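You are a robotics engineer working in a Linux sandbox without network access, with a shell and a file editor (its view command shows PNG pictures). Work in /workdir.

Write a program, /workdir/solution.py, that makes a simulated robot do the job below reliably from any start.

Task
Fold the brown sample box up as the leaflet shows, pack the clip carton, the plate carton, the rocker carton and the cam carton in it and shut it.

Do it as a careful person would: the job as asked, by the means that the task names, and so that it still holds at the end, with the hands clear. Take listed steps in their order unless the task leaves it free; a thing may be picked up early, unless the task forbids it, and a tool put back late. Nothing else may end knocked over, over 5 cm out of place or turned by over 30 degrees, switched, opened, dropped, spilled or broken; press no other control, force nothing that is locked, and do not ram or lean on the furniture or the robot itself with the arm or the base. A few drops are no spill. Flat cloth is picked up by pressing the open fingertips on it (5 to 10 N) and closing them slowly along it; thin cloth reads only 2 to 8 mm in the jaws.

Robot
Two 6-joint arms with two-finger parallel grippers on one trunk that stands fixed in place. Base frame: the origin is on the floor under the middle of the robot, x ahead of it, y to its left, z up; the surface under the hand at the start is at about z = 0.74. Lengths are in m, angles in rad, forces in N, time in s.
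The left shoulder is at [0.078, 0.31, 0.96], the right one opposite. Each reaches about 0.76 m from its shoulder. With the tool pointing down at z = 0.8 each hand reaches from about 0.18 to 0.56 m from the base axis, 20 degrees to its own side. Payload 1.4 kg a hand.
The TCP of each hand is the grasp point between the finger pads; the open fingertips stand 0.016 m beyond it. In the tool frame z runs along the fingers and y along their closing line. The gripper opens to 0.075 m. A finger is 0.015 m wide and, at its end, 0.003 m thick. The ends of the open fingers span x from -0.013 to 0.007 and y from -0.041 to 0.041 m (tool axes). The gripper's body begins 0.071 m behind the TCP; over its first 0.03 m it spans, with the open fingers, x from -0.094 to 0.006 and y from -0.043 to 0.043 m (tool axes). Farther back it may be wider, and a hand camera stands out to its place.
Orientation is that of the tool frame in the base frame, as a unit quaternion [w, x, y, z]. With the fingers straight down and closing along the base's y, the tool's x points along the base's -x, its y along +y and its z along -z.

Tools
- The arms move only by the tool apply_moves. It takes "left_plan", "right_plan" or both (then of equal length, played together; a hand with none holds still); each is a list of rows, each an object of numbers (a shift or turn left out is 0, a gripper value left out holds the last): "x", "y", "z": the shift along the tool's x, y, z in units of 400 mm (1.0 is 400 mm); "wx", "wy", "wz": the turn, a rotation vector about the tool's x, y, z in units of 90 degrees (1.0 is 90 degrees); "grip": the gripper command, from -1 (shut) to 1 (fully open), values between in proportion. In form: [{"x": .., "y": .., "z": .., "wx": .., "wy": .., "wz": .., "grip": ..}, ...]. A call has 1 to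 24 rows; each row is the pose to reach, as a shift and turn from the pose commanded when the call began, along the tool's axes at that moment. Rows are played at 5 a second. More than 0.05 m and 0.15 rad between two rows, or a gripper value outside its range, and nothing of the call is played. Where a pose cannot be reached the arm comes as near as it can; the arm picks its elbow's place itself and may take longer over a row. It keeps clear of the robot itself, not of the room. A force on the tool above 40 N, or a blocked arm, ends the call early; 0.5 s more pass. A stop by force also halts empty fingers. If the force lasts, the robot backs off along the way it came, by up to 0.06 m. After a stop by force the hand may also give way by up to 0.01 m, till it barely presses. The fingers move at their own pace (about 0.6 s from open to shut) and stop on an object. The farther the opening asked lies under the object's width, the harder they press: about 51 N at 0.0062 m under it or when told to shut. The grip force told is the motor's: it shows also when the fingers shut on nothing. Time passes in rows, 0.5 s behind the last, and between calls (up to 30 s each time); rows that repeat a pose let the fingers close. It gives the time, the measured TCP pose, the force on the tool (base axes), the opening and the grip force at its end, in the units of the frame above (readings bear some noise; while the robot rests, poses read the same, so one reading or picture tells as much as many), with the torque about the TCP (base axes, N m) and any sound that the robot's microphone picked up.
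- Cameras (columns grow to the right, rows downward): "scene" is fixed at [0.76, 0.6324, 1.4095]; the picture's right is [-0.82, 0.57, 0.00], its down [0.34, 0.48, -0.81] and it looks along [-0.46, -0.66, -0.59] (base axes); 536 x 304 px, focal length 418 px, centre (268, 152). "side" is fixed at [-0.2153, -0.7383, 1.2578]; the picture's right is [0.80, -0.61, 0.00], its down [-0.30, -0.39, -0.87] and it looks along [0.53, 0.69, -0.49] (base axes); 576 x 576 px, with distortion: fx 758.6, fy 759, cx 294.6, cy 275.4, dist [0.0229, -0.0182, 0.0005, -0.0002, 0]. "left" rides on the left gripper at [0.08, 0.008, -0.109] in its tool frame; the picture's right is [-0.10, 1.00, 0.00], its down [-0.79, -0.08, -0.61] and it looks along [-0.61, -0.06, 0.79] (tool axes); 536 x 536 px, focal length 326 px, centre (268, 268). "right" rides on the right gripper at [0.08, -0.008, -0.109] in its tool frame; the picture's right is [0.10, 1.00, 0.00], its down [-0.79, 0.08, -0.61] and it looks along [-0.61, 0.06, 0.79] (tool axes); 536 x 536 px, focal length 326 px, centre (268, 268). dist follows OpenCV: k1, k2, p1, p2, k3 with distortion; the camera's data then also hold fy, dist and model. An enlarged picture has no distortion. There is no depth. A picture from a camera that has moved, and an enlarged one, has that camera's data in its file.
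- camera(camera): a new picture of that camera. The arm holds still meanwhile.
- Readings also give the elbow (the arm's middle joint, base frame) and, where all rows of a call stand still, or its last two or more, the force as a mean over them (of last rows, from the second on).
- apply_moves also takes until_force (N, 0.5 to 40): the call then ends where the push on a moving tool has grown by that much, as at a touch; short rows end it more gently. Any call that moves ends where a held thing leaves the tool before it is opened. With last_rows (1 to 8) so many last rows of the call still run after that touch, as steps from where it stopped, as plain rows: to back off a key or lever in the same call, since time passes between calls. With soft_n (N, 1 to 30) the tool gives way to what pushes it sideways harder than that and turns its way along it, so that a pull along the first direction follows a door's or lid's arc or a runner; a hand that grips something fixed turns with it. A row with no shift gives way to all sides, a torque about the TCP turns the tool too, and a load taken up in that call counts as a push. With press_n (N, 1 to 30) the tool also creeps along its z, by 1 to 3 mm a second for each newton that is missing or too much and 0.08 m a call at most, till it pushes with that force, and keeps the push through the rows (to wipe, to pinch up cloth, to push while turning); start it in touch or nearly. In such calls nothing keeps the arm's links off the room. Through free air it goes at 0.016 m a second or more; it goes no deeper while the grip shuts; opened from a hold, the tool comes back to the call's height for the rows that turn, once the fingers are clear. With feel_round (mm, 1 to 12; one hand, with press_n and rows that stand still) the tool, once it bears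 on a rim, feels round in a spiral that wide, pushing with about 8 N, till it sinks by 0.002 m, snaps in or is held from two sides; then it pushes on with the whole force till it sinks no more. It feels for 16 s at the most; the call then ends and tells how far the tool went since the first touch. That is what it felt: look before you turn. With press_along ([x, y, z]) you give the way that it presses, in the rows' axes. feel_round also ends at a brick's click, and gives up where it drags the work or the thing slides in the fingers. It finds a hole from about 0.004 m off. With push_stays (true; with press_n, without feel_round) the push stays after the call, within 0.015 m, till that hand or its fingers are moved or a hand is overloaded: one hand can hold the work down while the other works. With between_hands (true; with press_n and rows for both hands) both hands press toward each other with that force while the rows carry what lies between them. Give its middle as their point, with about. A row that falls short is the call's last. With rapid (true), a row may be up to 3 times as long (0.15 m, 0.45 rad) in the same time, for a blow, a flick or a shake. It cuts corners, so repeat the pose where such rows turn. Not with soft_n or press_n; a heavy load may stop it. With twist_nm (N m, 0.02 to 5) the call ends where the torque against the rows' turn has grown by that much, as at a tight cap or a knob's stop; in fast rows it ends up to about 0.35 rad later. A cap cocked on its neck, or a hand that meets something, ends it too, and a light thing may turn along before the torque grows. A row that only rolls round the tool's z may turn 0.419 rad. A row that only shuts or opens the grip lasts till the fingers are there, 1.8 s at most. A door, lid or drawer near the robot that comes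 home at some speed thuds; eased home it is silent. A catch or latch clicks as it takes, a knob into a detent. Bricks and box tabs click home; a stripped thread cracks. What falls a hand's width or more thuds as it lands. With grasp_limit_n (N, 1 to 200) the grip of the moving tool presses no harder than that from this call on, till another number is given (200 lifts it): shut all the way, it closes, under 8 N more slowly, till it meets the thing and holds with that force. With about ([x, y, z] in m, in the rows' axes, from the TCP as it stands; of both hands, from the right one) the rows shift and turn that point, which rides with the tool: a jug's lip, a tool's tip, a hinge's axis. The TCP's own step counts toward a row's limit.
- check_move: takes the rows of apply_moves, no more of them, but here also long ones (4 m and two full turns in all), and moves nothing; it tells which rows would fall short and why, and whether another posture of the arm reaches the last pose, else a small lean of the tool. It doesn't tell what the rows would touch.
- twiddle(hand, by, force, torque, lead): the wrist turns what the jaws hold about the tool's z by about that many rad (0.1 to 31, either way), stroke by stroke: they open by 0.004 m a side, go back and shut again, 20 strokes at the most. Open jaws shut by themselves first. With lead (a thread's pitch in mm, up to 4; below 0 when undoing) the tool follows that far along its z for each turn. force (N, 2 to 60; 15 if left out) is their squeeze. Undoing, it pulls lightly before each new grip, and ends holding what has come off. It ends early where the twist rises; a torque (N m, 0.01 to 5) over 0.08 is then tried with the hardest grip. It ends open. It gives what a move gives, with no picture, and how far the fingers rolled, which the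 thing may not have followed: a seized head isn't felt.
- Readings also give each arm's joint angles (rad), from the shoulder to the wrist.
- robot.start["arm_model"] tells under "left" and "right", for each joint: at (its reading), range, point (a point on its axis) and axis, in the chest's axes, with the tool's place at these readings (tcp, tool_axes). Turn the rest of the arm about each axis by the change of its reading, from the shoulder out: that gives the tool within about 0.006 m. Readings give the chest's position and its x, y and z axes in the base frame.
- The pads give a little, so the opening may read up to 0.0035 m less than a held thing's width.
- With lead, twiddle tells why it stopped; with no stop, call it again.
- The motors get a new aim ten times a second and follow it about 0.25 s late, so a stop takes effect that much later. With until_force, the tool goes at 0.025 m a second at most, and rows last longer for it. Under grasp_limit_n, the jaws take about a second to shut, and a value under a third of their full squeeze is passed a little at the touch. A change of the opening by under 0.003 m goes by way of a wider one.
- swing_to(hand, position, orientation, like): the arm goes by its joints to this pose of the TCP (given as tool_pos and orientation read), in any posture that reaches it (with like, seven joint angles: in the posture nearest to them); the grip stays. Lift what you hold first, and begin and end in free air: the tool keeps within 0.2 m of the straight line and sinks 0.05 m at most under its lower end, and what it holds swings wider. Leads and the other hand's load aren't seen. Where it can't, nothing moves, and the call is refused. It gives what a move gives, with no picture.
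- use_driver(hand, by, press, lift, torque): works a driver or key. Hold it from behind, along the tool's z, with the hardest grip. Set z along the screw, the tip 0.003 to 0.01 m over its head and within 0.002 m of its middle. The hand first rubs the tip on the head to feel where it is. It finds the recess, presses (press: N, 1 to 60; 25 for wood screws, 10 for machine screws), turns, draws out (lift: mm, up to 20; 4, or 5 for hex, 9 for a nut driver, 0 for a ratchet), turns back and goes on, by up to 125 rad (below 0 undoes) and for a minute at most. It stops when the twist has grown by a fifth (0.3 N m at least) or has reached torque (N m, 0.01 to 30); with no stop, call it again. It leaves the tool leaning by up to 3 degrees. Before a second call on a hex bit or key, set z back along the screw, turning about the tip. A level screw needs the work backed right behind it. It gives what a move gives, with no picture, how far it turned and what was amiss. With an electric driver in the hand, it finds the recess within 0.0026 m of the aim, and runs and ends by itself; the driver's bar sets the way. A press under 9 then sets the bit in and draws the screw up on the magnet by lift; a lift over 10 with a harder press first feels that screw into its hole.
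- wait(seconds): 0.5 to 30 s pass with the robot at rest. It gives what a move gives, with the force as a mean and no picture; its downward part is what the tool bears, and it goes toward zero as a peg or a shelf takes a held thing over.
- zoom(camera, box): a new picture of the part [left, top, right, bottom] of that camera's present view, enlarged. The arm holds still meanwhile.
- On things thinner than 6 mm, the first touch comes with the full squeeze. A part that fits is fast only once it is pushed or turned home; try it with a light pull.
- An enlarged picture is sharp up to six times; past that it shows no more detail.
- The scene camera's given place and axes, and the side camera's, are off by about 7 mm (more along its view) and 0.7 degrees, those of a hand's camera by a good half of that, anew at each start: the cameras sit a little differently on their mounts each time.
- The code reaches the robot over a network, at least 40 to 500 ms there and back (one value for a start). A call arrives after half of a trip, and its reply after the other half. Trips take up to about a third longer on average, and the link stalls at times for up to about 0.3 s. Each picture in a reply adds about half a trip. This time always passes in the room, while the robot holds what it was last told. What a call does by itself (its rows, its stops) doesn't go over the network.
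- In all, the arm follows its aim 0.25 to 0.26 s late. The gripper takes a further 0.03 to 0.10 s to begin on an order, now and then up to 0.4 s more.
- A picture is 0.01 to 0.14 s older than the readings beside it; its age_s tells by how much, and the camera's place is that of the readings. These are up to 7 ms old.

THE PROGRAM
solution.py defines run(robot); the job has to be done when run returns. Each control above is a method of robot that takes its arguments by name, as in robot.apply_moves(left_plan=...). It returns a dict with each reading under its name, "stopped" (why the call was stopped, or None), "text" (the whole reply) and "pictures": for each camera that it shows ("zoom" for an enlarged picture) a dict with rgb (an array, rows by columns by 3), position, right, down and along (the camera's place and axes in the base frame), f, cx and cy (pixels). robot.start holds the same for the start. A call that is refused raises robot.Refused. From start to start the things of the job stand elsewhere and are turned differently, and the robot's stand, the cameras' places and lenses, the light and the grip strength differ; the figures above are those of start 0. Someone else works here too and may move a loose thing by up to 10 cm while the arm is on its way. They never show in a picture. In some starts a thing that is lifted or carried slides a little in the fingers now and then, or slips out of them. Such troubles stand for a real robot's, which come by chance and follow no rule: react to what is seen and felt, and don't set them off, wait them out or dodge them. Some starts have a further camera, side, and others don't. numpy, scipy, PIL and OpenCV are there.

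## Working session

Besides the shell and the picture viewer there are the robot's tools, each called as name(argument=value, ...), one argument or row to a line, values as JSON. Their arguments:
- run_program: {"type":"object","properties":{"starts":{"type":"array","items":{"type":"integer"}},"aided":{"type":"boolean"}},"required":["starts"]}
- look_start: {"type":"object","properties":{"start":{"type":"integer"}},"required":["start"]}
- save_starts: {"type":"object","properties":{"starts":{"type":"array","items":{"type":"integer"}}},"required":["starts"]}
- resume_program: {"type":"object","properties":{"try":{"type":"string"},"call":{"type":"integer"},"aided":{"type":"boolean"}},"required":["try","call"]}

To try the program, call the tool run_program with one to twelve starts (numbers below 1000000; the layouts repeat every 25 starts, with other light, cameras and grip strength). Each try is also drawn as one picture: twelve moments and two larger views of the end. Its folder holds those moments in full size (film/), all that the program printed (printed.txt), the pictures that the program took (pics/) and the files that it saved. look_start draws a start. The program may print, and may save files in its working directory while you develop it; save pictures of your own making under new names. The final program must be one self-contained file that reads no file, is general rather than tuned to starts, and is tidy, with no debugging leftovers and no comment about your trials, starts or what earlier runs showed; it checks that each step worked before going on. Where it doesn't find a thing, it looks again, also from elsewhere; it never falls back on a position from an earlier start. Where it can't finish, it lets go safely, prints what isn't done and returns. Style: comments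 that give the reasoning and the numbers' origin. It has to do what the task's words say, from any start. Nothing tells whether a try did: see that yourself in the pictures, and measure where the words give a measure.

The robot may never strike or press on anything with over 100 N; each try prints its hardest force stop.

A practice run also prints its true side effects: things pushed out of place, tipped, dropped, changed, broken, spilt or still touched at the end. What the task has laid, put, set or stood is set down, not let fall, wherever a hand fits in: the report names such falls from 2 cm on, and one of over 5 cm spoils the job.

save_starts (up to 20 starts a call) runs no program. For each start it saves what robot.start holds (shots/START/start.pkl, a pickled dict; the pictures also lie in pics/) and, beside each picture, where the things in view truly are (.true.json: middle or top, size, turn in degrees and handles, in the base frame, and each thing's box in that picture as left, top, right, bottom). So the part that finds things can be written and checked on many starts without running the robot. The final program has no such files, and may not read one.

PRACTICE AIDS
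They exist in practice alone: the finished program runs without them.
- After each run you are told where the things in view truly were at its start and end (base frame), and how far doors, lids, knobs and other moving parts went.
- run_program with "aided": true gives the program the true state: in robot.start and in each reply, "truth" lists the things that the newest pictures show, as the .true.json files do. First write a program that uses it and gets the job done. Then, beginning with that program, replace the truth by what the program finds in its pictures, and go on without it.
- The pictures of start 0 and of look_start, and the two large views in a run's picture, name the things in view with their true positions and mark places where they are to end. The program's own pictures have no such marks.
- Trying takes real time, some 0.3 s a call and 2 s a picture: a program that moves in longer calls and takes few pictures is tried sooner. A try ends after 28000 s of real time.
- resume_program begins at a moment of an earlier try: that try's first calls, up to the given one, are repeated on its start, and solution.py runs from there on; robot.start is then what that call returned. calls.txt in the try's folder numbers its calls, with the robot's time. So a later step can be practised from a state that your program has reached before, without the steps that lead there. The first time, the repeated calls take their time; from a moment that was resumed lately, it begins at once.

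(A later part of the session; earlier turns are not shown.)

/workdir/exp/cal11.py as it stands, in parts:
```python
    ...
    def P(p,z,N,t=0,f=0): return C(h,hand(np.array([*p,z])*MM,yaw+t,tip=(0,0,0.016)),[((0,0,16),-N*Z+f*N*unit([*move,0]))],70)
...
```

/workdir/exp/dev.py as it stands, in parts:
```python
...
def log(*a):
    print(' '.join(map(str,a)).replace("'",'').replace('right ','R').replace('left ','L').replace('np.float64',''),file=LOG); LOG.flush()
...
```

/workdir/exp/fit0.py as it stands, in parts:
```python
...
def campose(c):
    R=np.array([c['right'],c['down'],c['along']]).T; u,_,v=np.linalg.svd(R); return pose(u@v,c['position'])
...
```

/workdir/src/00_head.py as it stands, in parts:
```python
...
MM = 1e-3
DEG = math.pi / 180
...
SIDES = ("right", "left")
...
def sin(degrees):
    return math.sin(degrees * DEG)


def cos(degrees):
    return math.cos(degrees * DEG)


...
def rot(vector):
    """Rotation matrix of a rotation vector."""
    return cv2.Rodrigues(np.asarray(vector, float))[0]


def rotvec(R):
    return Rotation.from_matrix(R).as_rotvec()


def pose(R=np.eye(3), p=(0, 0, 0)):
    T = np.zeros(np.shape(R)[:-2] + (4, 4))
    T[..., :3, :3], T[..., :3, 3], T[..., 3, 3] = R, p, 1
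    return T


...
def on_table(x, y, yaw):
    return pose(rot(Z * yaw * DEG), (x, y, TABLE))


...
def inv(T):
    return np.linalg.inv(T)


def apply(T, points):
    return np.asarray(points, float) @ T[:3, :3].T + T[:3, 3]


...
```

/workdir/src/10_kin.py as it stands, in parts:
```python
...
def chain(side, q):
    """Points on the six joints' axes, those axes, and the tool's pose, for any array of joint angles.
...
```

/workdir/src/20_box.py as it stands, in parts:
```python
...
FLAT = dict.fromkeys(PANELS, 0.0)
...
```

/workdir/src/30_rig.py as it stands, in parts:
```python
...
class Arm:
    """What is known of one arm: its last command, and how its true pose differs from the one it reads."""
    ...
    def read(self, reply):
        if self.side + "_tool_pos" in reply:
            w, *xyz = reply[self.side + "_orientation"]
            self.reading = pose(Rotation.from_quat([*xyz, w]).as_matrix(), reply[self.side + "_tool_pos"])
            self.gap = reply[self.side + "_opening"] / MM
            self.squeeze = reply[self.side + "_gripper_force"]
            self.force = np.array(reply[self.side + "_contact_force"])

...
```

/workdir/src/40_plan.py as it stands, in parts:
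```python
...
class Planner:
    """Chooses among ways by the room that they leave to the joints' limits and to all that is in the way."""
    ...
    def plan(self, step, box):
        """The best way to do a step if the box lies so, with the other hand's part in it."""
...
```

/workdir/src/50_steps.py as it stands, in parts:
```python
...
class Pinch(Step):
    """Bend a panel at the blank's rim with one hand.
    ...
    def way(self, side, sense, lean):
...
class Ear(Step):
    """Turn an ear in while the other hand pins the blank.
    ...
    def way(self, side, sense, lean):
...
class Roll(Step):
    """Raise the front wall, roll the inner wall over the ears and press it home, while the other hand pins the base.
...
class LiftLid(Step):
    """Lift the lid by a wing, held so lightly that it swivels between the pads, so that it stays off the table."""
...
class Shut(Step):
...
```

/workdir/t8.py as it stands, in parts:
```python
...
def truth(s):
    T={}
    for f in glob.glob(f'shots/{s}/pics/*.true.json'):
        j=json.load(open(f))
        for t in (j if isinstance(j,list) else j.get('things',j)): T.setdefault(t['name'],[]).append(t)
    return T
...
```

View /workdir/v/m.png

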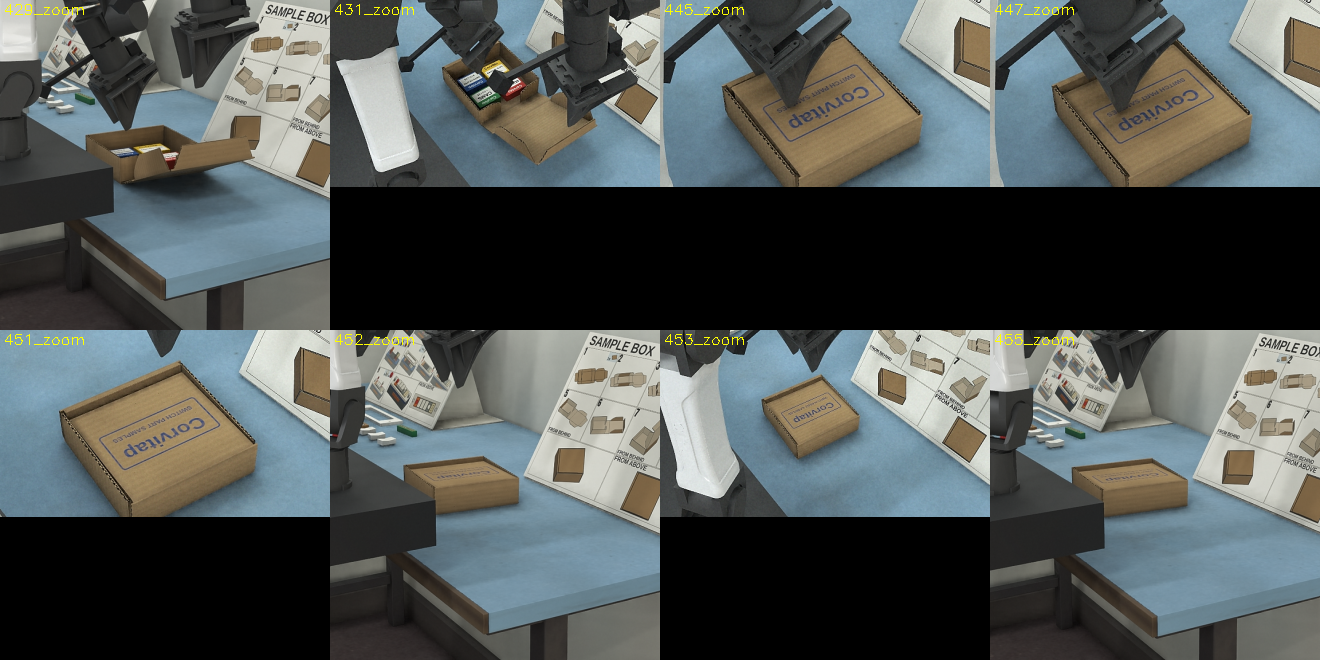

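```bash
cd /workdir && cat t8.py mock.py mk.sh; python3 - <<'E'
import json,glob
import numpy as np
for s in range(25):
    T={}
    for f in glob.glob(f'shots/{s}/pics/*.true.json'):
        d=json.load(open(f))
        for t in (d if isinstance(d,list) else d.get('things',d)): T[t['name']]=t
    if s==0: print(list(T)); print(T['clip carton'])
    def f(n):
        t=T.get(n); 
        return '   -   ' if t is None else '(%.2f %.2f %4.0f)'%(*t['centre'][:2],t['yaw'])
    b=T['brown sample box']
    print(s,'(%.3f %.3f %4.0f)'%(*b['centre'][:2],(b['yaw'])%360-180),*[f(c+' carton') for c in('clip','plate','rocker','cam')],len(glob.glob(f'shots/{s}/pics/*side.png')))
E
```

```text
for f in ('src/00_head.py','src/10_kin.py','exp/fit0.py'): exec(open(f).read())
import pickle,json,glob
def truth(s):
    T={}
    for f in glob.glob(f'shots/{s}/pics/*.true.json'):
        j=json.load(open(f))
        for t in (j if isinstance(j,list) else j.get('things',j)): T.setdefault(t['name'],[]).append(t)
    return T
if __name__=='__main__':
  ims=[]
  for s in range(25):
    S=pickle.load(open(f'shots/{s}/start.pkl','rb')); T=truth(s)
    k=0.004; xs=np.arange(0.95,-0.1,-k); ys=np.arange(0.6,-0.7,-k); G=np.stack(np.meshgrid(xs,ys,indexing='ij'),-1).reshape(-1,2); P=np.c_[G,np.full(len(G),0.741)]
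    best=np.zeros((len(G),3),np.uint8); sc=np.full(len(G),-1.)
    for n,c in S['pictures'].items():
        uv,z=proj(c,campose(c),P); H,W=c['rgb'].shape[:2]; ok=(z>0)&(uv.min(1)>0)&(uv[:,0]<W-1)&(uv[:,1]<H-1); uv=np.where(ok[:,None],uv,0).round().astype(int)
        col=c['rgb'][uv[:,1],uv[:,0]]; f=col.astype(float); q=np.where(ok,(f[:,2]-f[:,0]>15)*300+(n=='scene')*60+np.minimum(f.max(1),130),-1); m=q>sc; best[m]=col[m]; sc[m]=q[m]
    im=best.reshape(len(xs),len(ys),3)[...,::-1].copy()
    px=lambda p:np.c_[(0.6-p[:,1])/k,(0.95-p[:,0])/k].astype(np.int32)
    b=T['brown sample box'][0]; B=pose(rot(Z*(b['yaw']-180)*DEG),b['centre']); cv2.polylines(im,[px(apply(B,np.c_[OUT,OUT[:,0]*0]))],True,(0,255,255),1)
    for n,l in T.items():
        if 'leaflet' in n:
            for t in l:
                sz=t['size']; L=pose(rot(Z*t['yaw']*DEG),t['centre']); cv2.polylines(im,[px(apply(L,np.array([[1,1,0],[1,-1,0],[-1,-1,0],[-1,1,0]])*sz/2))],True,(0,0,255),1)
    for y in (0.3,-0.3): cv2.circle(im,tuple(px(np.array([[0.06,y]]))[0].tolist()),int(0.5/k),(0,255,0),1)
    cv2.polylines(im,[px(np.array([[-.1,.38],[.13,.38],[.13,-.38],[-.1,-.38]]))],True,(255,0,255),1)
    cv2.putText(im,str(s),(3,16),0,.6,(0,255,255),2); ims.append(im)
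  cv2.imwrite('v/top.png',np.vstack([np.hstack(ims[i:i+5]) for i in range(0,25,5)]))
"""dry run without physics: readings follow commands"""
import sys,os,pickle,runpy,time
os.makedirs('/tmp/mock',exist_ok=True); start=int(sys.argv[1]) if len(sys.argv)>1 else 11
S=pickle.load(open(f'/workdir/shots/{start}/start.pkl','rb')); os.chdir('/tmp/mock')
G={}; exec(compile(open('/workdir/solution.py').read(),'solution.py','exec'),G); globals().update({k:v for k,v in G.items() if k in('np','pose','rot','Rotation','math')})
class R:
    class Refused(Exception): pass
    def __init__(s):
        s.start=S; s.r={k:v for k,v in S.items() if k!='pictures'}; s.r['text']='time'; s.r['stopped']=None
    def T(s,h): w,*x=s.r[h+'_orientation']; return pose(Rotation.from_quat([*x,w]).as_matrix(),s.r[h+'_tool_pos'])
    def set(s,h,T): q=Rotation.from_matrix(T[:3,:3]).as_quat(); s.r[h+'_orientation']=[q[3],*q[:3]]; s.r[h+'_tool_pos']=T[:3,3]
    def apply_moves(s,**a):
        for h in('left','right'):
            if h+'_plan' in a:
                r=a[h+'_plan'][-1]; s.set(h,s.T(h)@pose(rot(np.array([r['wx'],r['wy'],r['wz']])*math.pi/2),np.array([r['x'],r['y'],r['z']])*.4)); s.r[h+'_opening']=(r['grip']+1)*.0375; s.r['time']+=len(a[h+'_plan'])*.2+.7
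        return dict(s.r)
    def swing_to(s,hand,position,orientation,like): s.r[hand+'_tool_pos']=position; s.r[hand+'_orientation']=orientation; s.r['time']+=1.4; return dict(s.r)
    def camera(s,camera): return dict(s.r,pictures={camera:S['pictures'][camera]})
    def zoom(s,camera,box): return dict(s.r,pictures={'zoom':S['pictures'][camera]})
    def wait(s,seconds): return dict(s.r)
if 'tlook' in G:
    def tl(job):
        if not hasattr(job,'x'): job.x=1; job.scene.folds.update(eval(sys.argv[2]) if len(sys.argv)>2 else {}); job.scene.box=G['on_table'](*eval(sys.argv[3])) if len(sys.argv)>3 else G['on_table'](.326,-.135,-1)
    G['tlook']=tl
t=time.time(); G['run'](R()); print('cpu',time.time()-t); os.system("grep -v '^   ' log.txt")
#!/bin/bash
cat "$@" > /workdir/solution.py && python3 -m py_compile /workdir/solution.py
['brown sample box', 'clip carton', 'brown sample box inside', 'plate carton', 'rocker carton', 'cam carton', 'brown sample box right side', 'brown sample box back wall', 'brown sample box front wall', 'brown sample box right back ear', 'brown sample box right front ear', 'brown sample box wall top', 'brown sample box left side', 'brown sample box inner wall', 'brown sample box left back ear', 'brown sample box left front ear']
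{'name': 'clip carton', 'centre': [0.49, -0.001, 0.75], 'size': [0.054, 0.042, 0.02], 'yaw': 163.0, 'tilt': 0, 'foot_top_z': [0.74, 0.76]}
0 (0.317 -0.194  -47) (0.49 -0.00  163) (0.35 0.06  -57) (0.54 0.07 -168) (0.45 0.10  134) 1
1 (0.363 -0.128  -48) (0.61 0.07  123) (0.46 0.11 -107) (0.61 -0.04  123) (0.59 0.16  -11) 1
2 (0.364 -0.184    0) (0.63 0.23  122) (0.54 0.12  -75) (0.40 0.05  -22) (0.47 0.15  -69) 1
3 (0.295 -0.117  -61) (0.61 -0.01  136) (0.39 0.11  -55) (0.49 0.14  148) (0.52 0.08   50) 1
4 (0.409 -0.086  -24) (0.74 -0.04  171) (0.61 0.01  131) (0.61 -0.09  -23) (0.65 0.16  -26) 1
5 (0.428 -0.076  -70) (0.64 0.02   -5) (0.54 0.10   -9) (0.71 0.22   46) (0.60 0.18  -88) 1
6 (0.474 -0.226   -4) (0.49 0.21 -140) (0.38 0.04  161) (0.54 0.08  108) (0.51 0.00 -116) 1
7 (0.391 -0.185  -11) (0.47 0.06   67) (0.39 0.06   42) (0.60 0.14 -176) (0.46 0.15  -68) 1
8 (0.444 -0.187  -16) (0.34 0.23  -11) (0.54 0.13  107) (0.37 0.14   18) (0.50 0.03  -20) 1
9 (0.518 -0.032  -52) (0.50 0.16 -147) (0.70 0.14  147) (0.58 0.20   82) (0.65 0.26  -18) 1
10 (0.292 -0.084  -47) (0.55 0.17  -62) (0.69 0.07  -47) (0.42 0.13  -44) (0.52 -0.07  -24) 1
11 (0.326 -0.135   -1) (0.42 0.20   -6) (0.57 0.14  155) (0.30 0.13 -175) (0.39 0.10  -72) 1
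12 (0.263 0.242    0) (0.43 0.41  130) (0.46 0.23   55) (0.55 0.50 -163) (0.29 0.51  -24) 1
13 (0.391 -0.200    3) (0.42 0.22  -76) (0.46 0.07   16) (0.57 0.12  -51) (0.33 0.17 -157) 1
14 (0.347 -0.128  -38) (0.69 0.12  -35) (0.60 0.25  102) (0.63 -0.03 -162) (0.45 0.07  -49) 1
15 (0.287 -0.120  -57) (0.46 0.04  109) (0.55 0.07  143) (0.63 0.09  -37) (0.56 -0.07  140) 1
16 (0.306 -0.087  -60) (0.57 0.26   39) (0.50 0.15   88) (0.65 -0.03  163) (0.39 0.13  162) 1
17 (0.362 -0.130  -71) (0.67 -0.09   47) (0.59 -0.08  131) (0.70 0.07  -40) (0.60 0.08   87) 1
18 (0.269 -0.160  -73) (0.50 0.14 -170) (0.58 0.07   51) (0.38 0.10 -169) (0.46 -0.02   41) 1
19 (0.290 -0.101  -59) (0.60 0.23  161) (0.50 0.09    7) (0.57 0.14   55) (0.44 0.17  115) 1
20 (0.289 -0.036  -45) (0.67 0.06  -11) (0.53 0.11 -151) (0.63 0.18  161) (0.45 0.17  164) 1
21 (0.385 -0.226   16) (0.36 0.20  143) (0.37 0.08   55) (0.68 0.02 -153) (0.47 0.02  135) 1
22 (0.259 -0.196  -37) (0.58 0.01   39) (0.53 0.14  163) (0.46 0.03   -7) (0.39 0.12   11) 1
23 (0.364 -0.167  -25) (0.59 0.18 -170) (0.33 0.15  -35) (0.43 0.08   82) (0.35 0.24  -81) 1
24 (0.372 -0.164   -6) (0.49 0.19   84) (0.37 0.14 -153) (0.47 0.05 -147) (0.27 0.04  -78) 1
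```

```bash
cd /workdir && python3 t8.py && python3 -c "
import cv2; print(cv2.imread('v/top.png').shape)"
```

```text
(1315, 1625, 3)
```

View /workdir/v/top.png

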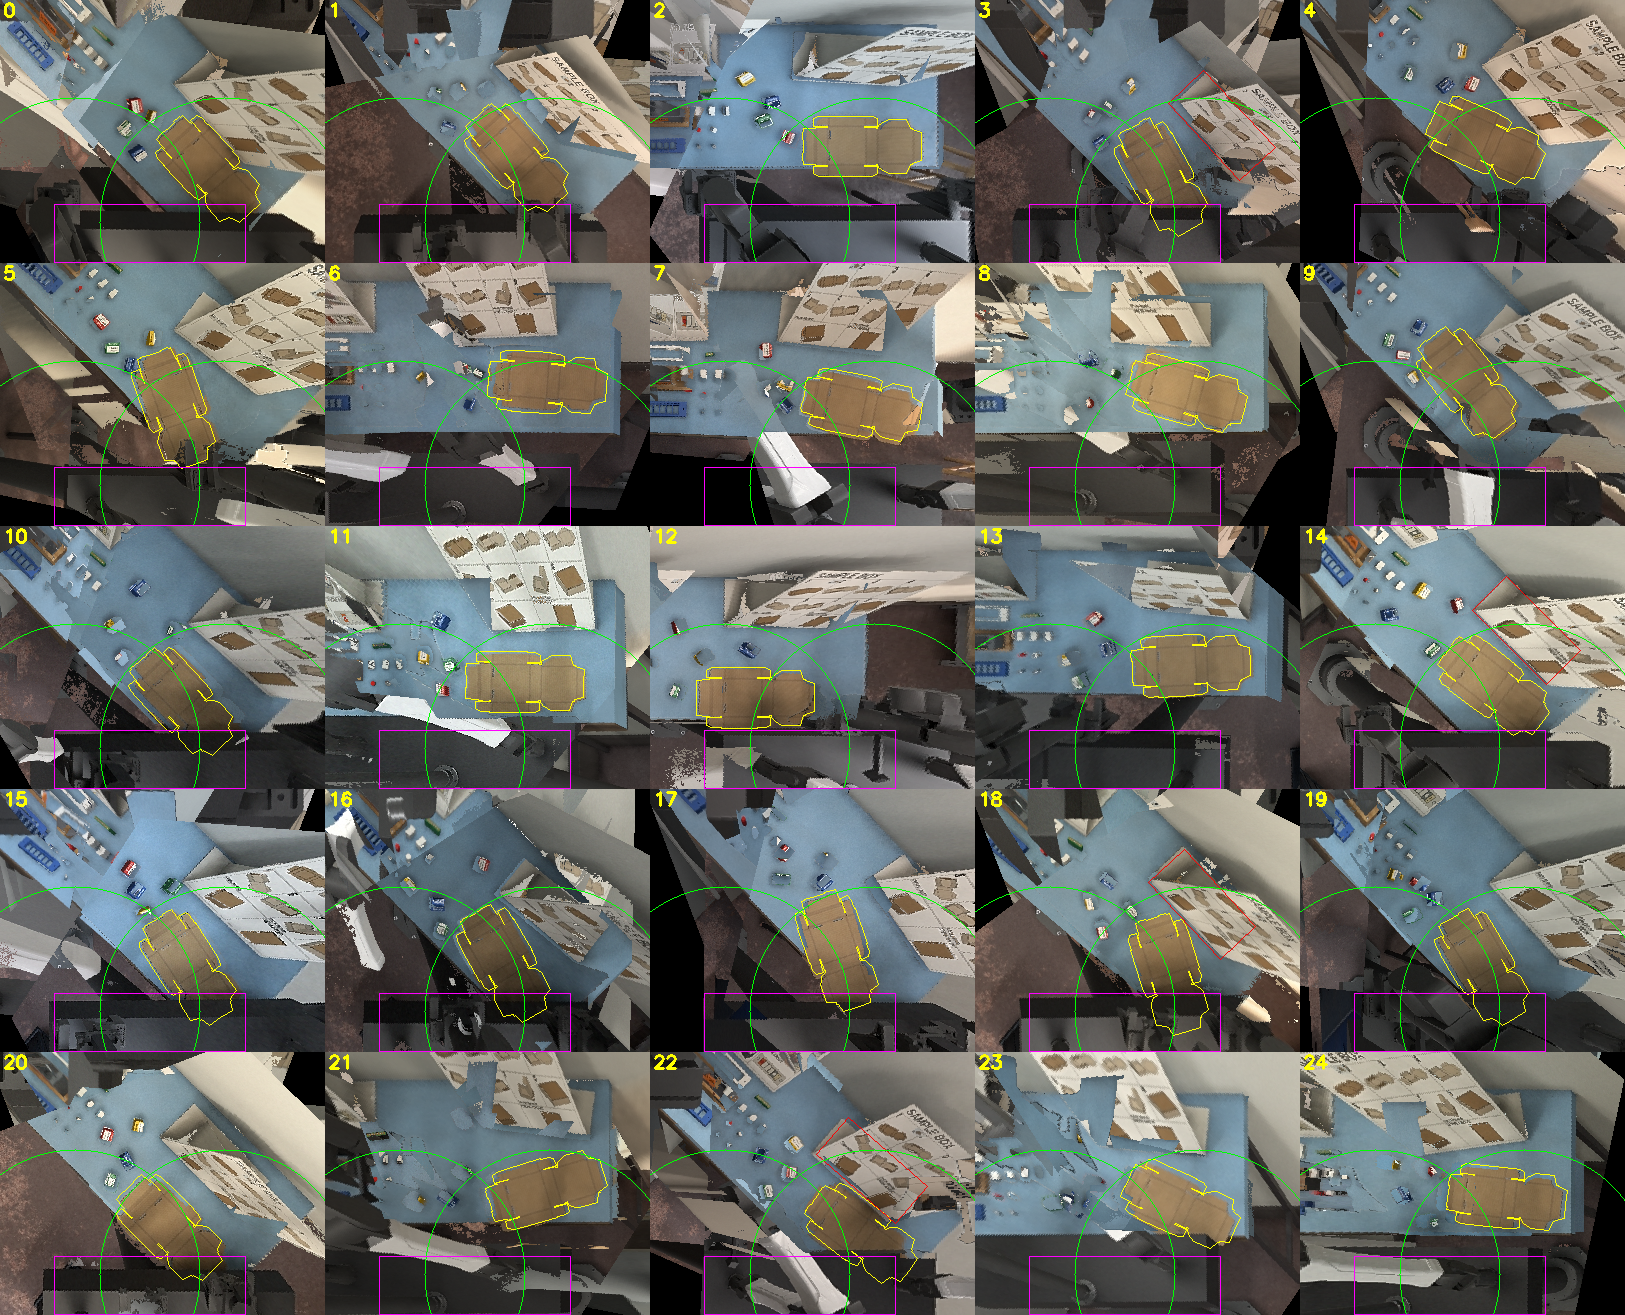

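```bash
cd /workdir && cat exp/fit0.py t6.py | head -90; python3 - <<'E'
import cv2,numpy as np
ims=[cv2.resize(cv2.imread(f'shots/{s}/pics/000_{c}.png'),(400,400),interpolation=cv2.INTER_AREA) for s,c in ((0,'right'),(4,'right'),(9,'left'),(12,'left'),(16,'right'),(19,'right'),(8,'right'),(22,'right'))]
cv2.imwrite('v/m.png',np.vstack([np.hstack(ims[:4]),np.hstack(ims[4:])]))
E
```

```text
HALF=np.array([(0,170.5),(25,170.5),(27,173.5),(57,173.5),(59,170.5),(70.5,170.5),(73.2,128.5),(73.2,121.5),(78,121.5),(78,82),(76.5,76.5),(76.5,73.5),(79.6,73.5),(79.6,131.5),(110,131.5),(119.5,110.6),(119.5,73.5),(121.5,73.5),(121.5,-73.5),(119.5,-73.5),(119.5,-105.5),(110,-125),(79.6,-125),(79.6,-73.5),(76.5,-73.5),(76.5,-121.5),(72.3,-121.5),(72.3,-128),(80.5,-129.7),(87.7,-134.8),(94,-142),(102,-155.5),(109.3,-168.5),(109.3,-243.3),(72.3,-257.3),(72.3,-264.5),(67.3,-264.5),(55.7,-301),(0,-301)])*MM
OUT=np.vstack([HALF,HALF[-2:0:-1]*[-1,1]])
def edge_samples(poly,step=0.004):
    P=[];N=[]
    for a,b in zip(poly,np.roll(poly,-1,0)):
        L=np.linalg.norm(b-a)
        if L<0.006: continue
        n=int(L/step); d=(b-a)/L
        for t in (np.arange(n)+.5)/n: P.append([*(a+t*(b-a)),0]); N.append([-d[1],d[0],0])
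    return np.array(P),np.array(N)
EP,EN=edge_samples(OUT)
free=np.array([cv2.pointPolygonTest((OUT*1000).astype(np.float32),tuple(((p+0.006*n)[:2]*1000).tolist()),False)<0 for p,n in zip(EP,EN)])
for sg in (1,-1):
    sl=np.array([(23.5,68.1),(60.2,68.1),(60.2,72.4),(23.5,72.4)])*MM*[sg,1]
    p,n=edge_samples(sl[::sg]); EP=np.vstack([EP,p]); EN=np.vstack([EN,n]); free=np.r_[free,np.zeros(len(p),bool)]
def campose(c):
    R=np.array([c['right'],c['down'],c['along']]).T; u,_,v=np.linalg.svd(R); return pose(u@v,c['position'])
def proj(c,T,p):
    d=apply(inv(T),p); return np.c_[c['cx']-.5+c['f']*d[:,0]/d[:,2],c['cy']-.5+c['f']*d[:,1]/d[:,2]],d[:,2]
def nudge(T,x): return T@pose(rot(x[:3]),x[3:])
def fitcam(c,T,B):
    im=cv2.GaussianBlur(c['rgb'].astype(np.float32),(0,0),0.7); ch=(im[...,0]-im[...,2])/(im[...,0]+im[...,2]+40); H,W=ch.shape
    P=apply(B,EP); N=EN@B[:3,:3].T; Tg=np.cross(Z,N)
    for rad in (45,30,18,10,5,3,2):
        uv,z=proj(c,T,P); t=proj(c,T,P+Tg*MM)[0]-uv; n=np.c_[t[:,1],-t[:,0]]; n/=np.linalg.norm(n,axis=1)[:,None]; n*=np.sign(((proj(c,T,P+N*MM)[0]-uv)*n).sum(1))[:,None]
        ok=(z>0.05)&(uv.min(1)>3)&(uv[:,0]<W-4)&(uv[:,1]<H-4)&(free|(rad<=3))
        s=np.arange(-rad-5,rad+5.1,0.5); q=uv[ok,None]+s[None,:,None]*n[ok,None]
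        f=ndimage.map_coordinates(ch,[q[...,1],q[...,0]],order=1,cval=0); r=ndimage.map_coordinates(im[...,0]-0.5*im[...,2],[q[...,1],q[...,0]],order=1,mode='nearest')
        i=np.arange(10,len(s)-10); g=(r[:,i-1]-r[:,i+1])/(np.abs(r[:,i-6])+10); sc=g*(f[:,i-8]>0.12)*((f[:,i+10]<0.0)|~free[ok,None])
        k=sc.argmax(1); good=(sc.max(1)>0.12)&(k>0)&(k<len(i)-1); k=np.clip(k,1,len(i)-2); a=np.arange(len(k))
        off=s[i[k]]+0.25*(g[a,k-1]-g[a,k+1])/np.minimum(g[a,k-1]-2*g[a,k]+g[a,k+1],-1e-3)
        Pm=P[ok][good]; nm=n[ok][good]; m=uv[ok][good]+off[good,None]*nm
        res=optimize.least_squares(lambda x:np.r_[((proj(c,nudge(T,x),Pm)[0]-m)*nm).sum(1),x[:3]*rad,x[3:]*rad*20],np.zeros(6),loss='soft_l1',f_scale=rad/8,x_scale=0.01)
        T=nudge(T,res.x)
    return T,np.median(np.abs(res.fun)),len(m),(Pm,nm,m)
for f in ('src/00_head.py','src/10_kin.py','exp/fit0.py'): exec(open(f).read())
import pickle,sys
np.set_printoptions(precision=2,suppress=True,linewidth=200)
O=pickle.load(open('cal11.pkl','rb'))
def grav(h,q):
    P,A,T=chain(h,q)
    ms=[(1.47,(P[1]+P[2])/2,2),(0.98,(P[2]+P[3])/2,3),(0.47,(P[3]+P[4])/2,4),(0.40,P[4],5),(0.7,apply(T,[-0.035,0,-0.095]),6)]
    return np.array([sum(m*9.81*np.cross(c-P[j],-Z)@A[j] for m,c,n in ms if j<n) for j in range(6)])
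for h in ('right','left'):
    D=[o for o in O if o[0]==h]
    A=np.vstack([np.c_[o[1][:3,:3],np.eye(3)] for o in D]); b=np.concatenate([o[2][:3,3]-o[1][:3,3] for o in D])
    x=np.linalg.lstsq(A,b,rcond=None)[0]; print(h,'mount, world bias',x*1000,'res',np.std(A@x-b)*1000)
    print(' rot spread',np.std([rotvec(o[1][:3,:3].T@o[2][:3,:3]) for o in D],0)/DEG)
    M=pose(Rotation.from_matrix([o[1][:3,:3].T@o[2][:3,:3] for o in D]).mean().as_matrix(),x[:3])
    Q=[joints_for(h,o[1])[0] for o in D]; G=[grav(h,q) for q in Q]; 
    dq=np.sign(np.diff(np.array([Q[0]]+Q),axis=0))
    for name,use in [('off',[0,1]),('off+flex',[0,1,2]),('off+flex+base',[0,1,2,3]),('+gravsign',[0,1,2,3,4]),('+dir',[0,1,2,3,5]),('+scale',[0,1,2,3,6]),('all',range(7))]:
        m=np.zeros((7,6)); m[list(use)]=1
        def res(p):
            p=p.reshape(7,6)*m; r=[]
            for o,q,g,d in zip(D,Q,G,dq):
                T=pose(rot(p[3,:3]),p[3,3:])@chain(h,q+p[0]+p[2]*g+p[4]*np.tanh(g/0.03)+p[5]*d+p[6]*q)[2]@nudge(M,p[1])
                E=o[3]@inv(T); pt=np.array([0.326,-0.1,0.743])
                r.append(np.r_[rotvec(E[:3,:3])*100,(apply(E,pt)-pt)*1000])
            return np.r_[np.ravel(r),p.ravel()*10]
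        s=optimize.least_squares(res,np.zeros(42)); r=s.fun[:-42].reshape(-1,6)
        print(name,r.std(0)); 
        if name in('off+flex','+gravsign','all'): print((s.x.reshape(7,6)*1000)[list(use)])
    m=np.zeros((7,6)); m[[0,1,2,3]]=1
    s=optimize.least_squares(res,np.zeros(42)); print("CAL['%s']=np.array(%s)"%(h,s.x.reshape(7,6)[:4].round(5).tolist()))
```

View /workdir/v/m.png

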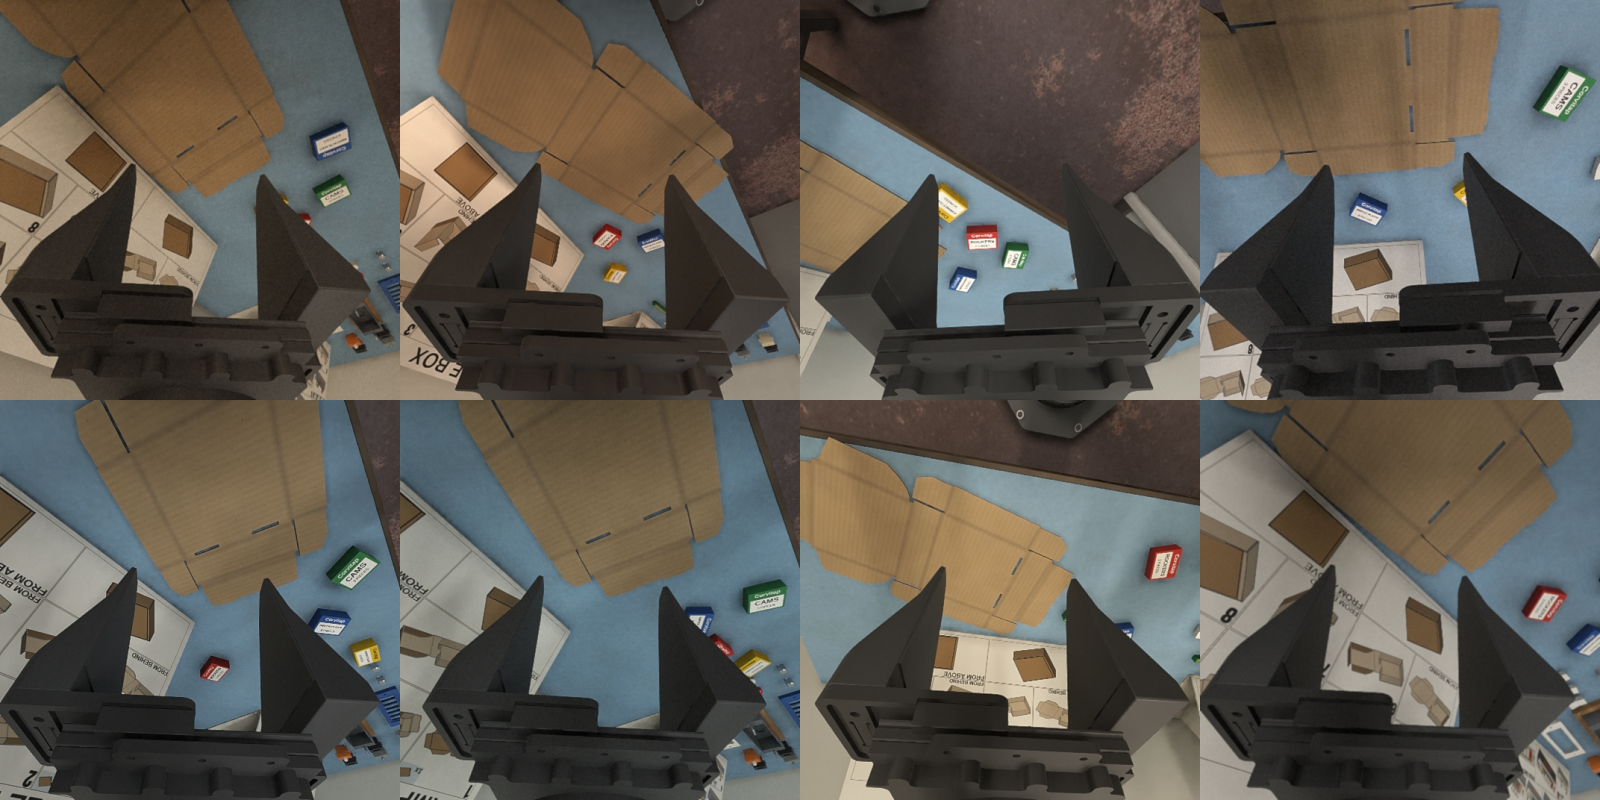

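```bash
cd /workdir && cat > t10.py <<'E'
import sys,pickle,time,glob,os
os.environ['OMP_NUM_THREADS']='1'; os.environ['OPENBLAS_NUM_THREADS']='1'
for f in ('00_head','10_kin','20_box','30_rig','40_plan','50_steps'): exec(open(f'src/{f}.py').read())
S=pickle.load(open('shots/11/start.pkl','rb'))
class Sc:
    def leaflet_distance(s,p):
        p=apply(inv(s.box),p); return np.maximum.reduce([(p-[0.19,0,0])@(-X*cos(35)+Z*sin(35)),p[...,2]-0.27,p[...,1]-0.1])
sc=Sc(); P=Planner({h:Arm(h,S) for h in SIDES},sc)
f=dict(FLAT); steps={}
for n in('left side','right side'):
    steps[n+'0']=Pinch(dict(f),n,90); f[n]=31; steps[n]=Pinch(dict(f),n,90); f[n]=81
for n in('left back ear','right back ear','left front ear','right front ear'): steps[n]=Ear(dict(f),n); f[n]=88
steps['inner']=Pinch(dict(f),'inner wall',20); f['inner wall']=20
steps['roll']=s=Roll(dict(f)); f.update(s.result)
for n in('left lid wing','right lid wing','lid flap'):
    steps[n+'0']=Pinch(dict(f),n,90); f[n]=70 if 'wing' in n else 37; steps[n]=Pinch(dict(f),n,95 if 'wing' in n else 55); f[n]=87 if 'wing' in n else 60
steps['lift']=LiftLid(dict(f)); f['back wall']=23
steps['shut']=Shut(dict(f))
xs=np.arange(.26,.57,.04); ys=np.arange(-.24,.26,.07); yaws=(0,-22,-45)
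part=int(sys.argv[1]); R={}
for n,s in list(steps.items())[part::2]:
    t=time.time(); A=np.zeros((3,len(xs),len(ys)))
    for i in np.ndindex(A.shape):
        sc.box=on_table(xs[i[1]],ys[i[2]],yaws[i[0]]); A[i]=P.plan(s,sc.box).room
    R[n]=A; print(n,(time.time()-t)/A.size,flush=True); pickle.dump(R,open(f'v/feas{part}.pkl','wb'))
E
(python3 t10.py 0 > v/f0.log 2>&1 &) ; (python3 t10.py 1 > v/f1.log 2>&1 &); sleep 100; cat v/f?.log; python3 - <<'E'
import pickle,numpy as np
for s in (0,2,5,12,17):
    S=pickle.load(open(f'/workdir/shots/{s}/start.pkl','rb'))
    print({k:(np.round(c['position'],2).tolist(),round(c['f']),c['rgb'].shape[:2],'dist' in c) for k,c in S['pictures'].items()})
print([k for k in S['pictures']['left']])
import itertools
A=np.array([[*pickle.load(open(f'/workdir/shots/{s}/start.pkl','rb'))[h+'_tool_pos']] for h in('left','right') for s in range(25)]).reshape(2,25,3); print(A.min(1),A.max(1))
print([sum('dist' in pickle.load(open(f'/workdir/shots/{s}/start.pkl','rb'))['pictures'][c] for s in range(25)) for c in('left','right','scene')])
print(sorted(round(pickle.load(open(f'/workdir/shots/{s}/start.pkl','rb'))['pictures']['left']['f']) for s in range(25)))
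E
```

```text
left side0 0.00989623119433721
right side0 0.006727361430724462
left back ear 0.09131912142038345
left front ear 0.05745947236816088
inner 0.007117081433534622
left lid wing0 0.0077677493294080096
right lid wing0 0.007664767404397328
lid flap0 0.008639289687077204
lift 0.04026312753558159
left side 0.006053452690442403
right side 0.00622131551305453
right back ear 0.06274443368117015
right front ear 0.0782378502190113
roll 0.26791906480987865
left lid wing 0.00890681395928065
right lid wing 0.0092118668059508
lid flap 0.006930147608121236
shut 0.018812200675408047
{'scene': ([0.76, 0.63, 1.41], 418, (304, 536), False), 'right': ([0.21, -0.18, 1.12], 326, (536, 536), False), 'left': ([0.27, 0.49, 1.06], 326, (536, 536), False), 'side': ([-0.22, -0.74, 1.26], 759, (576, 576), True)}
{'scene': ([0.68, 0.79, 1.45], 398, (304, 536), False), 'right': ([0.23, -0.13, 1.06], 326, (536, 536), False), 'left': ([0.25, 0.53, 1.06], 326, (536, 536), False), 'side': ([0.01, -0.86, 1.16], 700, (576, 576), True)}
{'scene': ([0.51, 0.68, 1.47], 409, (304, 536), False), 'right': ([0.24, -0.09, 1.06], 326, (536, 536), False), 'left': ([0.19, 0.2, 1.14], 326, (536, 536), False), 'side': ([0.32, 1.5, 1.52], 793, (576, 576), True)}
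{'scene': ([0.51, 1.21, 1.63], 418, (304, 536), False), 'right': ([0.19, 0.04, 1.06], 326, (536, 536), False), 'left': ([0.18, 0.31, 1.08], 326, (536, 536), False), 'side': ([0.16, -0.6, 1.16], 582, (576, 576), True)}
{'scene': ([0.65, 0.61, 1.39], 418, (304, 536), False), 'right': ([0.21, -0.18, 1.13], 326, (536, 536), False), 'left': ([0.18, 0.1, 1.12], 326, (536, 536), False), 'side': ([1.14, 0.3, 1.18], 603, (576, 576), True)}
['position', 'right', 'down', 'along', 'f', 'cx', 'cy', 'age_s', 'rgb']
[[ 0.2427  0.087   0.9504]
 [ 0.2617 -0.2162  0.9508]] [[0.3597 0.5373 1.0258]
 [0.3596 0.052  1.0207]]
[0, 0, 0]
[326, 326, 326, 326, 326, 326, 326, 326, 326, 326, 326, 326, 326, 326, 326, 326, 326, 326, 326, 326, 326, 326, 326, 326, 326]
```

```bash
cd /workdir && cat > t11.py <<'E'
import pickle,numpy as np,cv2
R={**pickle.load(open('v/feas0.pkl','rb')),**pickle.load(open('v/feas1.pkl','rb'))}
names=sorted(R); R['ALL']=np.min([R[n] for n in names],0); names.append('ALL')
tiles=[]
for n in names:
    row=[]
    for A in R[n]:
        A=A[::-1,::-1]; im=np.zeros(A.shape+(3,),np.uint8); im[A>0]=(0,0,200); im[A>0.006]=(0,200,200); im[A>0.015]=(0,200,0)
        im=cv2.resize(im,(120,120),interpolation=0); im[:,-2:]=255; row.append(im)
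    t=np.vstack([np.full((18,360,3),255,np.uint8),np.hstack(row)]); cv2.putText(t,n,(3,13),0,.5,(0,0,0),1); tiles.append(np.hstack([t,np.full((138,12,3),255,np.uint8)]))
while len(tiles)%4: tiles.append(tiles[0]*0)
cv2.imwrite('v/m.png',np.vstack([np.hstack(tiles[i:i+4]) for i in range(0,len(tiles),4)]))
E
python3 t11.py
```

```text
(no output)
```

View /workdir/v/m.png

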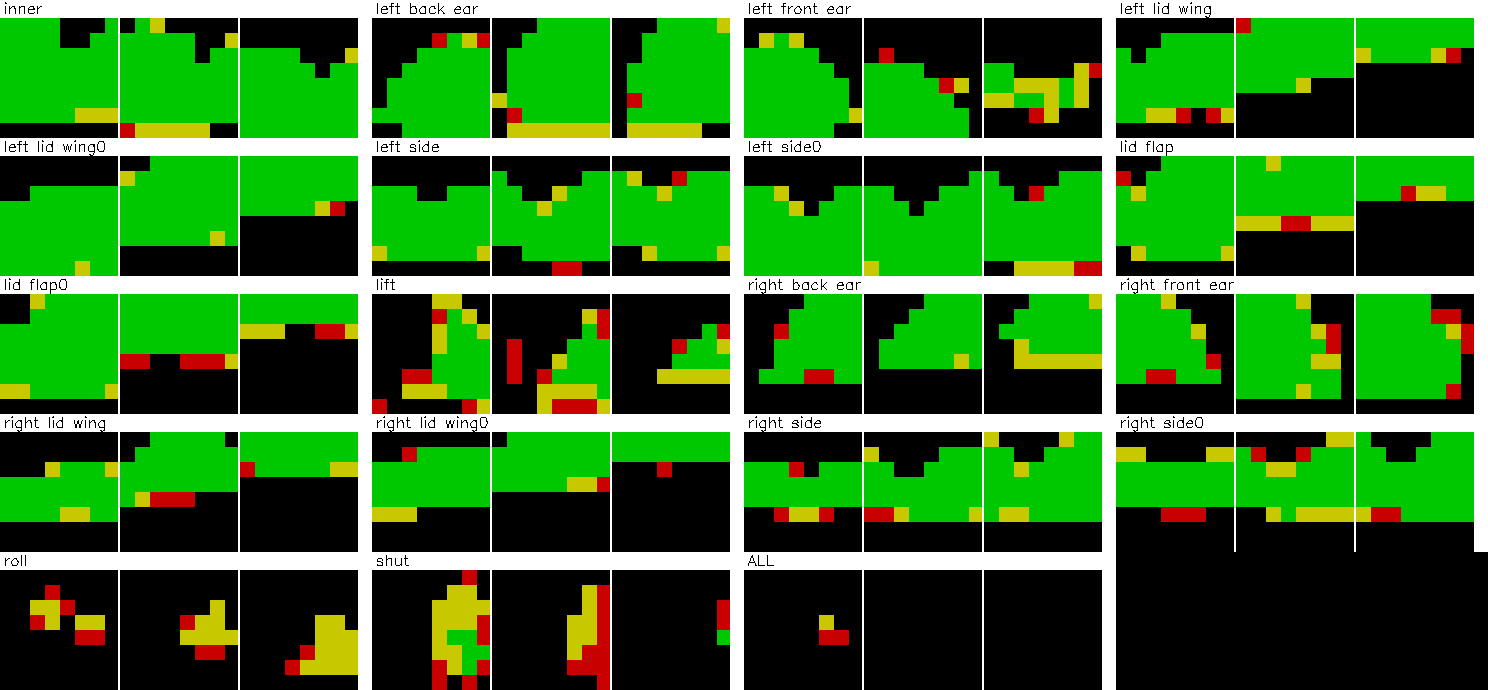

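```bash
cd /workdir && cat > t12.py <<'E'
import sys,pickle,time,glob,os,copy
os.environ['OMP_NUM_THREADS']='1'; os.environ['OPENBLAS_NUM_THREADS']='1'
for f in ('00_head','10_kin','20_box','30_rig','40_plan','50_steps'): exec(open(f'src/{f}.py').read())
from multiprocessing import Pool
S=pickle.load(open('shots/11/start.pkl','rb'))
class Sc:
    def leaflet_distance(s,p):
        p=apply(inv(s.box),p); return np.maximum.reduce([(p-[0.19,0,0])@(-X*cos(35)+Z*sin(35)),p[...,2]-0.27,p[...,1]-0.1])
sc=Sc(); P=Planner({h:Arm(h,S) for h in SIDES},sc)
xs=np.arange(.26,.57,.04); ys=np.arange(-.24,.26,.07); yaws=(0,-22,-45)
steps={}
def one(n):
    A=np.zeros((3,len(xs),len(ys),2))
    for i in np.ndindex(A.shape[:3]):
        sc.box=on_table(xs[i[1]],ys[i[2]],yaws[i[0]]); p=P.plan(steps[n],sc.box); A[i]=p.room,p.way is not None and p.way.side=='left'
    return A
def show():
    tiles=[]
    for n,R in zip(steps,Pool(2).map(one,list(steps),1)):
        row=[]
        for A in R:
            A=A[::-1,::-1]; L=A[...,1]; A=A[...,0]; im=np.zeros(A.shape+(3,),np.uint8); im[A>0]=(0,0,200); im[A>0.006]=(0,200,200); im[A>0.015]=(0,200,0)
            im=cv2.resize(im,(120,120),interpolation=0); im[:,-2:]=255; row.append(im)
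            for i,j in np.argwhere((L>0)&(A>0)): im[i*15+6:i*15+9,j*15+6:j*15+9]=0
        t=np.vstack([np.full((18,360,3),255,np.uint8),np.hstack(row)]); cv2.putText(t,n,(3,13),0,.5,(0,0,0),1); tiles.append(np.hstack([t,np.full((138,12,3),255,np.uint8)]))
    while len(tiles)%3: tiles.append(tiles[0]*0)
    cv2.imwrite('v/m.png',np.vstack([np.hstack(tiles[i:i+3]) for i in range(0,len(tiles),3)]))
def var(s,helps=None,phases=None):
    s=copy.copy(s)
    if helps is not None: s.helps=[s.helps[i] for i in helps]
    if phases: s.ways=[w._replace(phases={p:w.phases[p] for p in phases}) for w in s.ways]
    return s
f=dict(FLAT); f.update({n:85 for n in f if 'side' in n or 'ear' in n}); f['inner wall']=20
g={**{n:90 for n in f},'base':0,'lid':0,'back wall':23,'lid flap':60}
if __name__=='__main__':
    r=Roll(f); steps.update({'roll alone':var(r,[]),'roll pin':var(r,[0]),'roll seat':var(r,[1])})
    s=Shut(g); steps.update({'raise alone':var(s,[],['above','down','raise','over','wings']),'raise':var(s,[0],['above','down','raise','over','wings']),'close':var(s,[],['over','wings','flap','home'])})
    steps['lift alone']=var(LiftLid({**g,'back wall':0}),[])
    show()
E
time python3 t12.py
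```

```text
real	0m50.989s
user	0m58.194s
sys	0m9.879s
```

View /workdir/v/m.png

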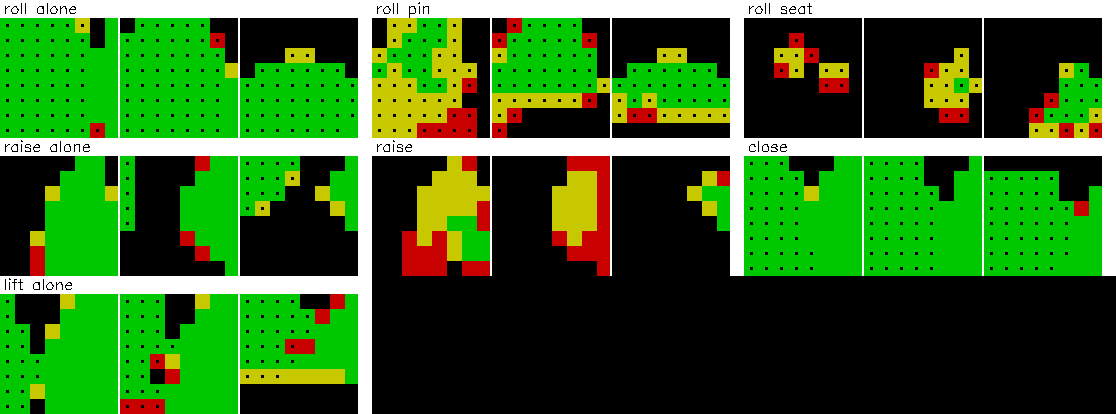

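```bash
cd /workdir && cat > t13.py <<'E'
exec(open('t8.py').read().split("if __name__")[0])
np.set_printoptions(precision=2,suppress=True,linewidth=200)
rows=[];E=[];M={h:[] for h in SIDES}; zs=set(); pts=[]
for s in range(25):
    S=pickle.load(open(f'shots/{s}/start.pkl','rb')); T=truth(s); b=T['brown sample box'][0]; zs.add(b['centre'][2]); B=pose(rot(Z*(b['yaw']-180)*DEG),b['centre'])
    for h in SIDES:
        q=(np.delete(S[h+'_joint angles'],2)-(0,0,0,0,math.pi/2,0))*((-1,1,1,1,-1,-1) if h=='left' else 1); F=chain(h,q)[2]; E.append((F[:3,3]-S[h+'_tool_pos'])/MM)
        c=S['pictures'][h]; m=inv(F)@campose(c); M[h].append(np.r_[m[:3,3]/MM,rotvec(m[:3,:3])/DEG])
        L=np.log(cv2.GaussianBlur(c['rgb'].astype(np.float32),(0,0),1)+6); u=L[...,0]-L[...,2]; v=L[...,1]-(L[...,0]+L[...,2])/2; w=L.mean(-1)
        t=(u<-0.2)&(w>3.8); k=(u>0.45)&(w>4)&(v>0); g=np.zeros_like(t); g[440:500,150:400]=1
        f=lambda m:[np.median(a[m]) if m.sum()>3000 else np.nan for a in(u,v,w)]
        rows.append(f(t)+f(k)+f(g))
        if t.sum()>3000: pts.append(np.c_[(u-rows[-1][0])[::5,::5].ravel(),(v-rows[-1][1])[::5,::5].ravel(),(w-rows[-1][2])[::5,::5].ravel(),c['rgb'][::5,::5].reshape(-1,3)])
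R=np.array(rows); print(zs,np.abs(E).max(0)); print([np.std(M[h],0) for h in SIDES])
print(np.nanpercentile(R,[0,10,50,90,100],0)); print(np.nanpercentile(R[:,3:]-np.tile(R[:,:3],2),[0,10,50,90,100],0))
P=np.vstack(pts); np.random.shuffle(P); im=np.full((600,1400,3),255,np.uint8)
for o,y in((0,300-P[:,1]*400),(700,200-P[:,2]*180)):
    im[np.clip(y,0,599).astype(int),o+np.clip(220+P[:,0]*170,0,699).astype(int)]=P[:,:2:-1]
cv2.imwrite('v/m.png',im)
E
python3 t13.py
```

```text
{0.741, 0.742} [0.7  0.52 0.56]
[array([0.26, 0.23, 0.22, 0.08, 0.08, 0.07]), array([1.04, 0.8 , 0.34, 0.07, 0.07, 0.07])]
[[-0.42  0.02  4.69  0.46  0.02  4.09 -0.1  -0.02  3.44]
 [-0.36  0.03  4.72  0.46  0.04  4.38 -0.02 -0.01  3.7 ]
 [-0.27  0.04  4.88  0.53  0.06  4.67  0.08  0.01  3.84]
 [-0.23  0.06  5.13  0.63  0.08  4.82  0.19  0.02  4.14]
 [-0.22  0.08  5.22  0.72  0.09  5.01  0.25  0.04  4.29]]
[[ 0.71 -0.01 -0.89  0.3  -0.04 -1.41]
 [ 0.76  0.01 -0.34  0.32 -0.04 -1.17]
 [ 0.78  0.01 -0.2   0.34 -0.04 -0.98]
 [ 0.88  0.02 -0.13  0.36 -0.03 -0.91]
 [ 0.95  0.03 -0.05  0.48 -0.03 -0.8 ]]
```

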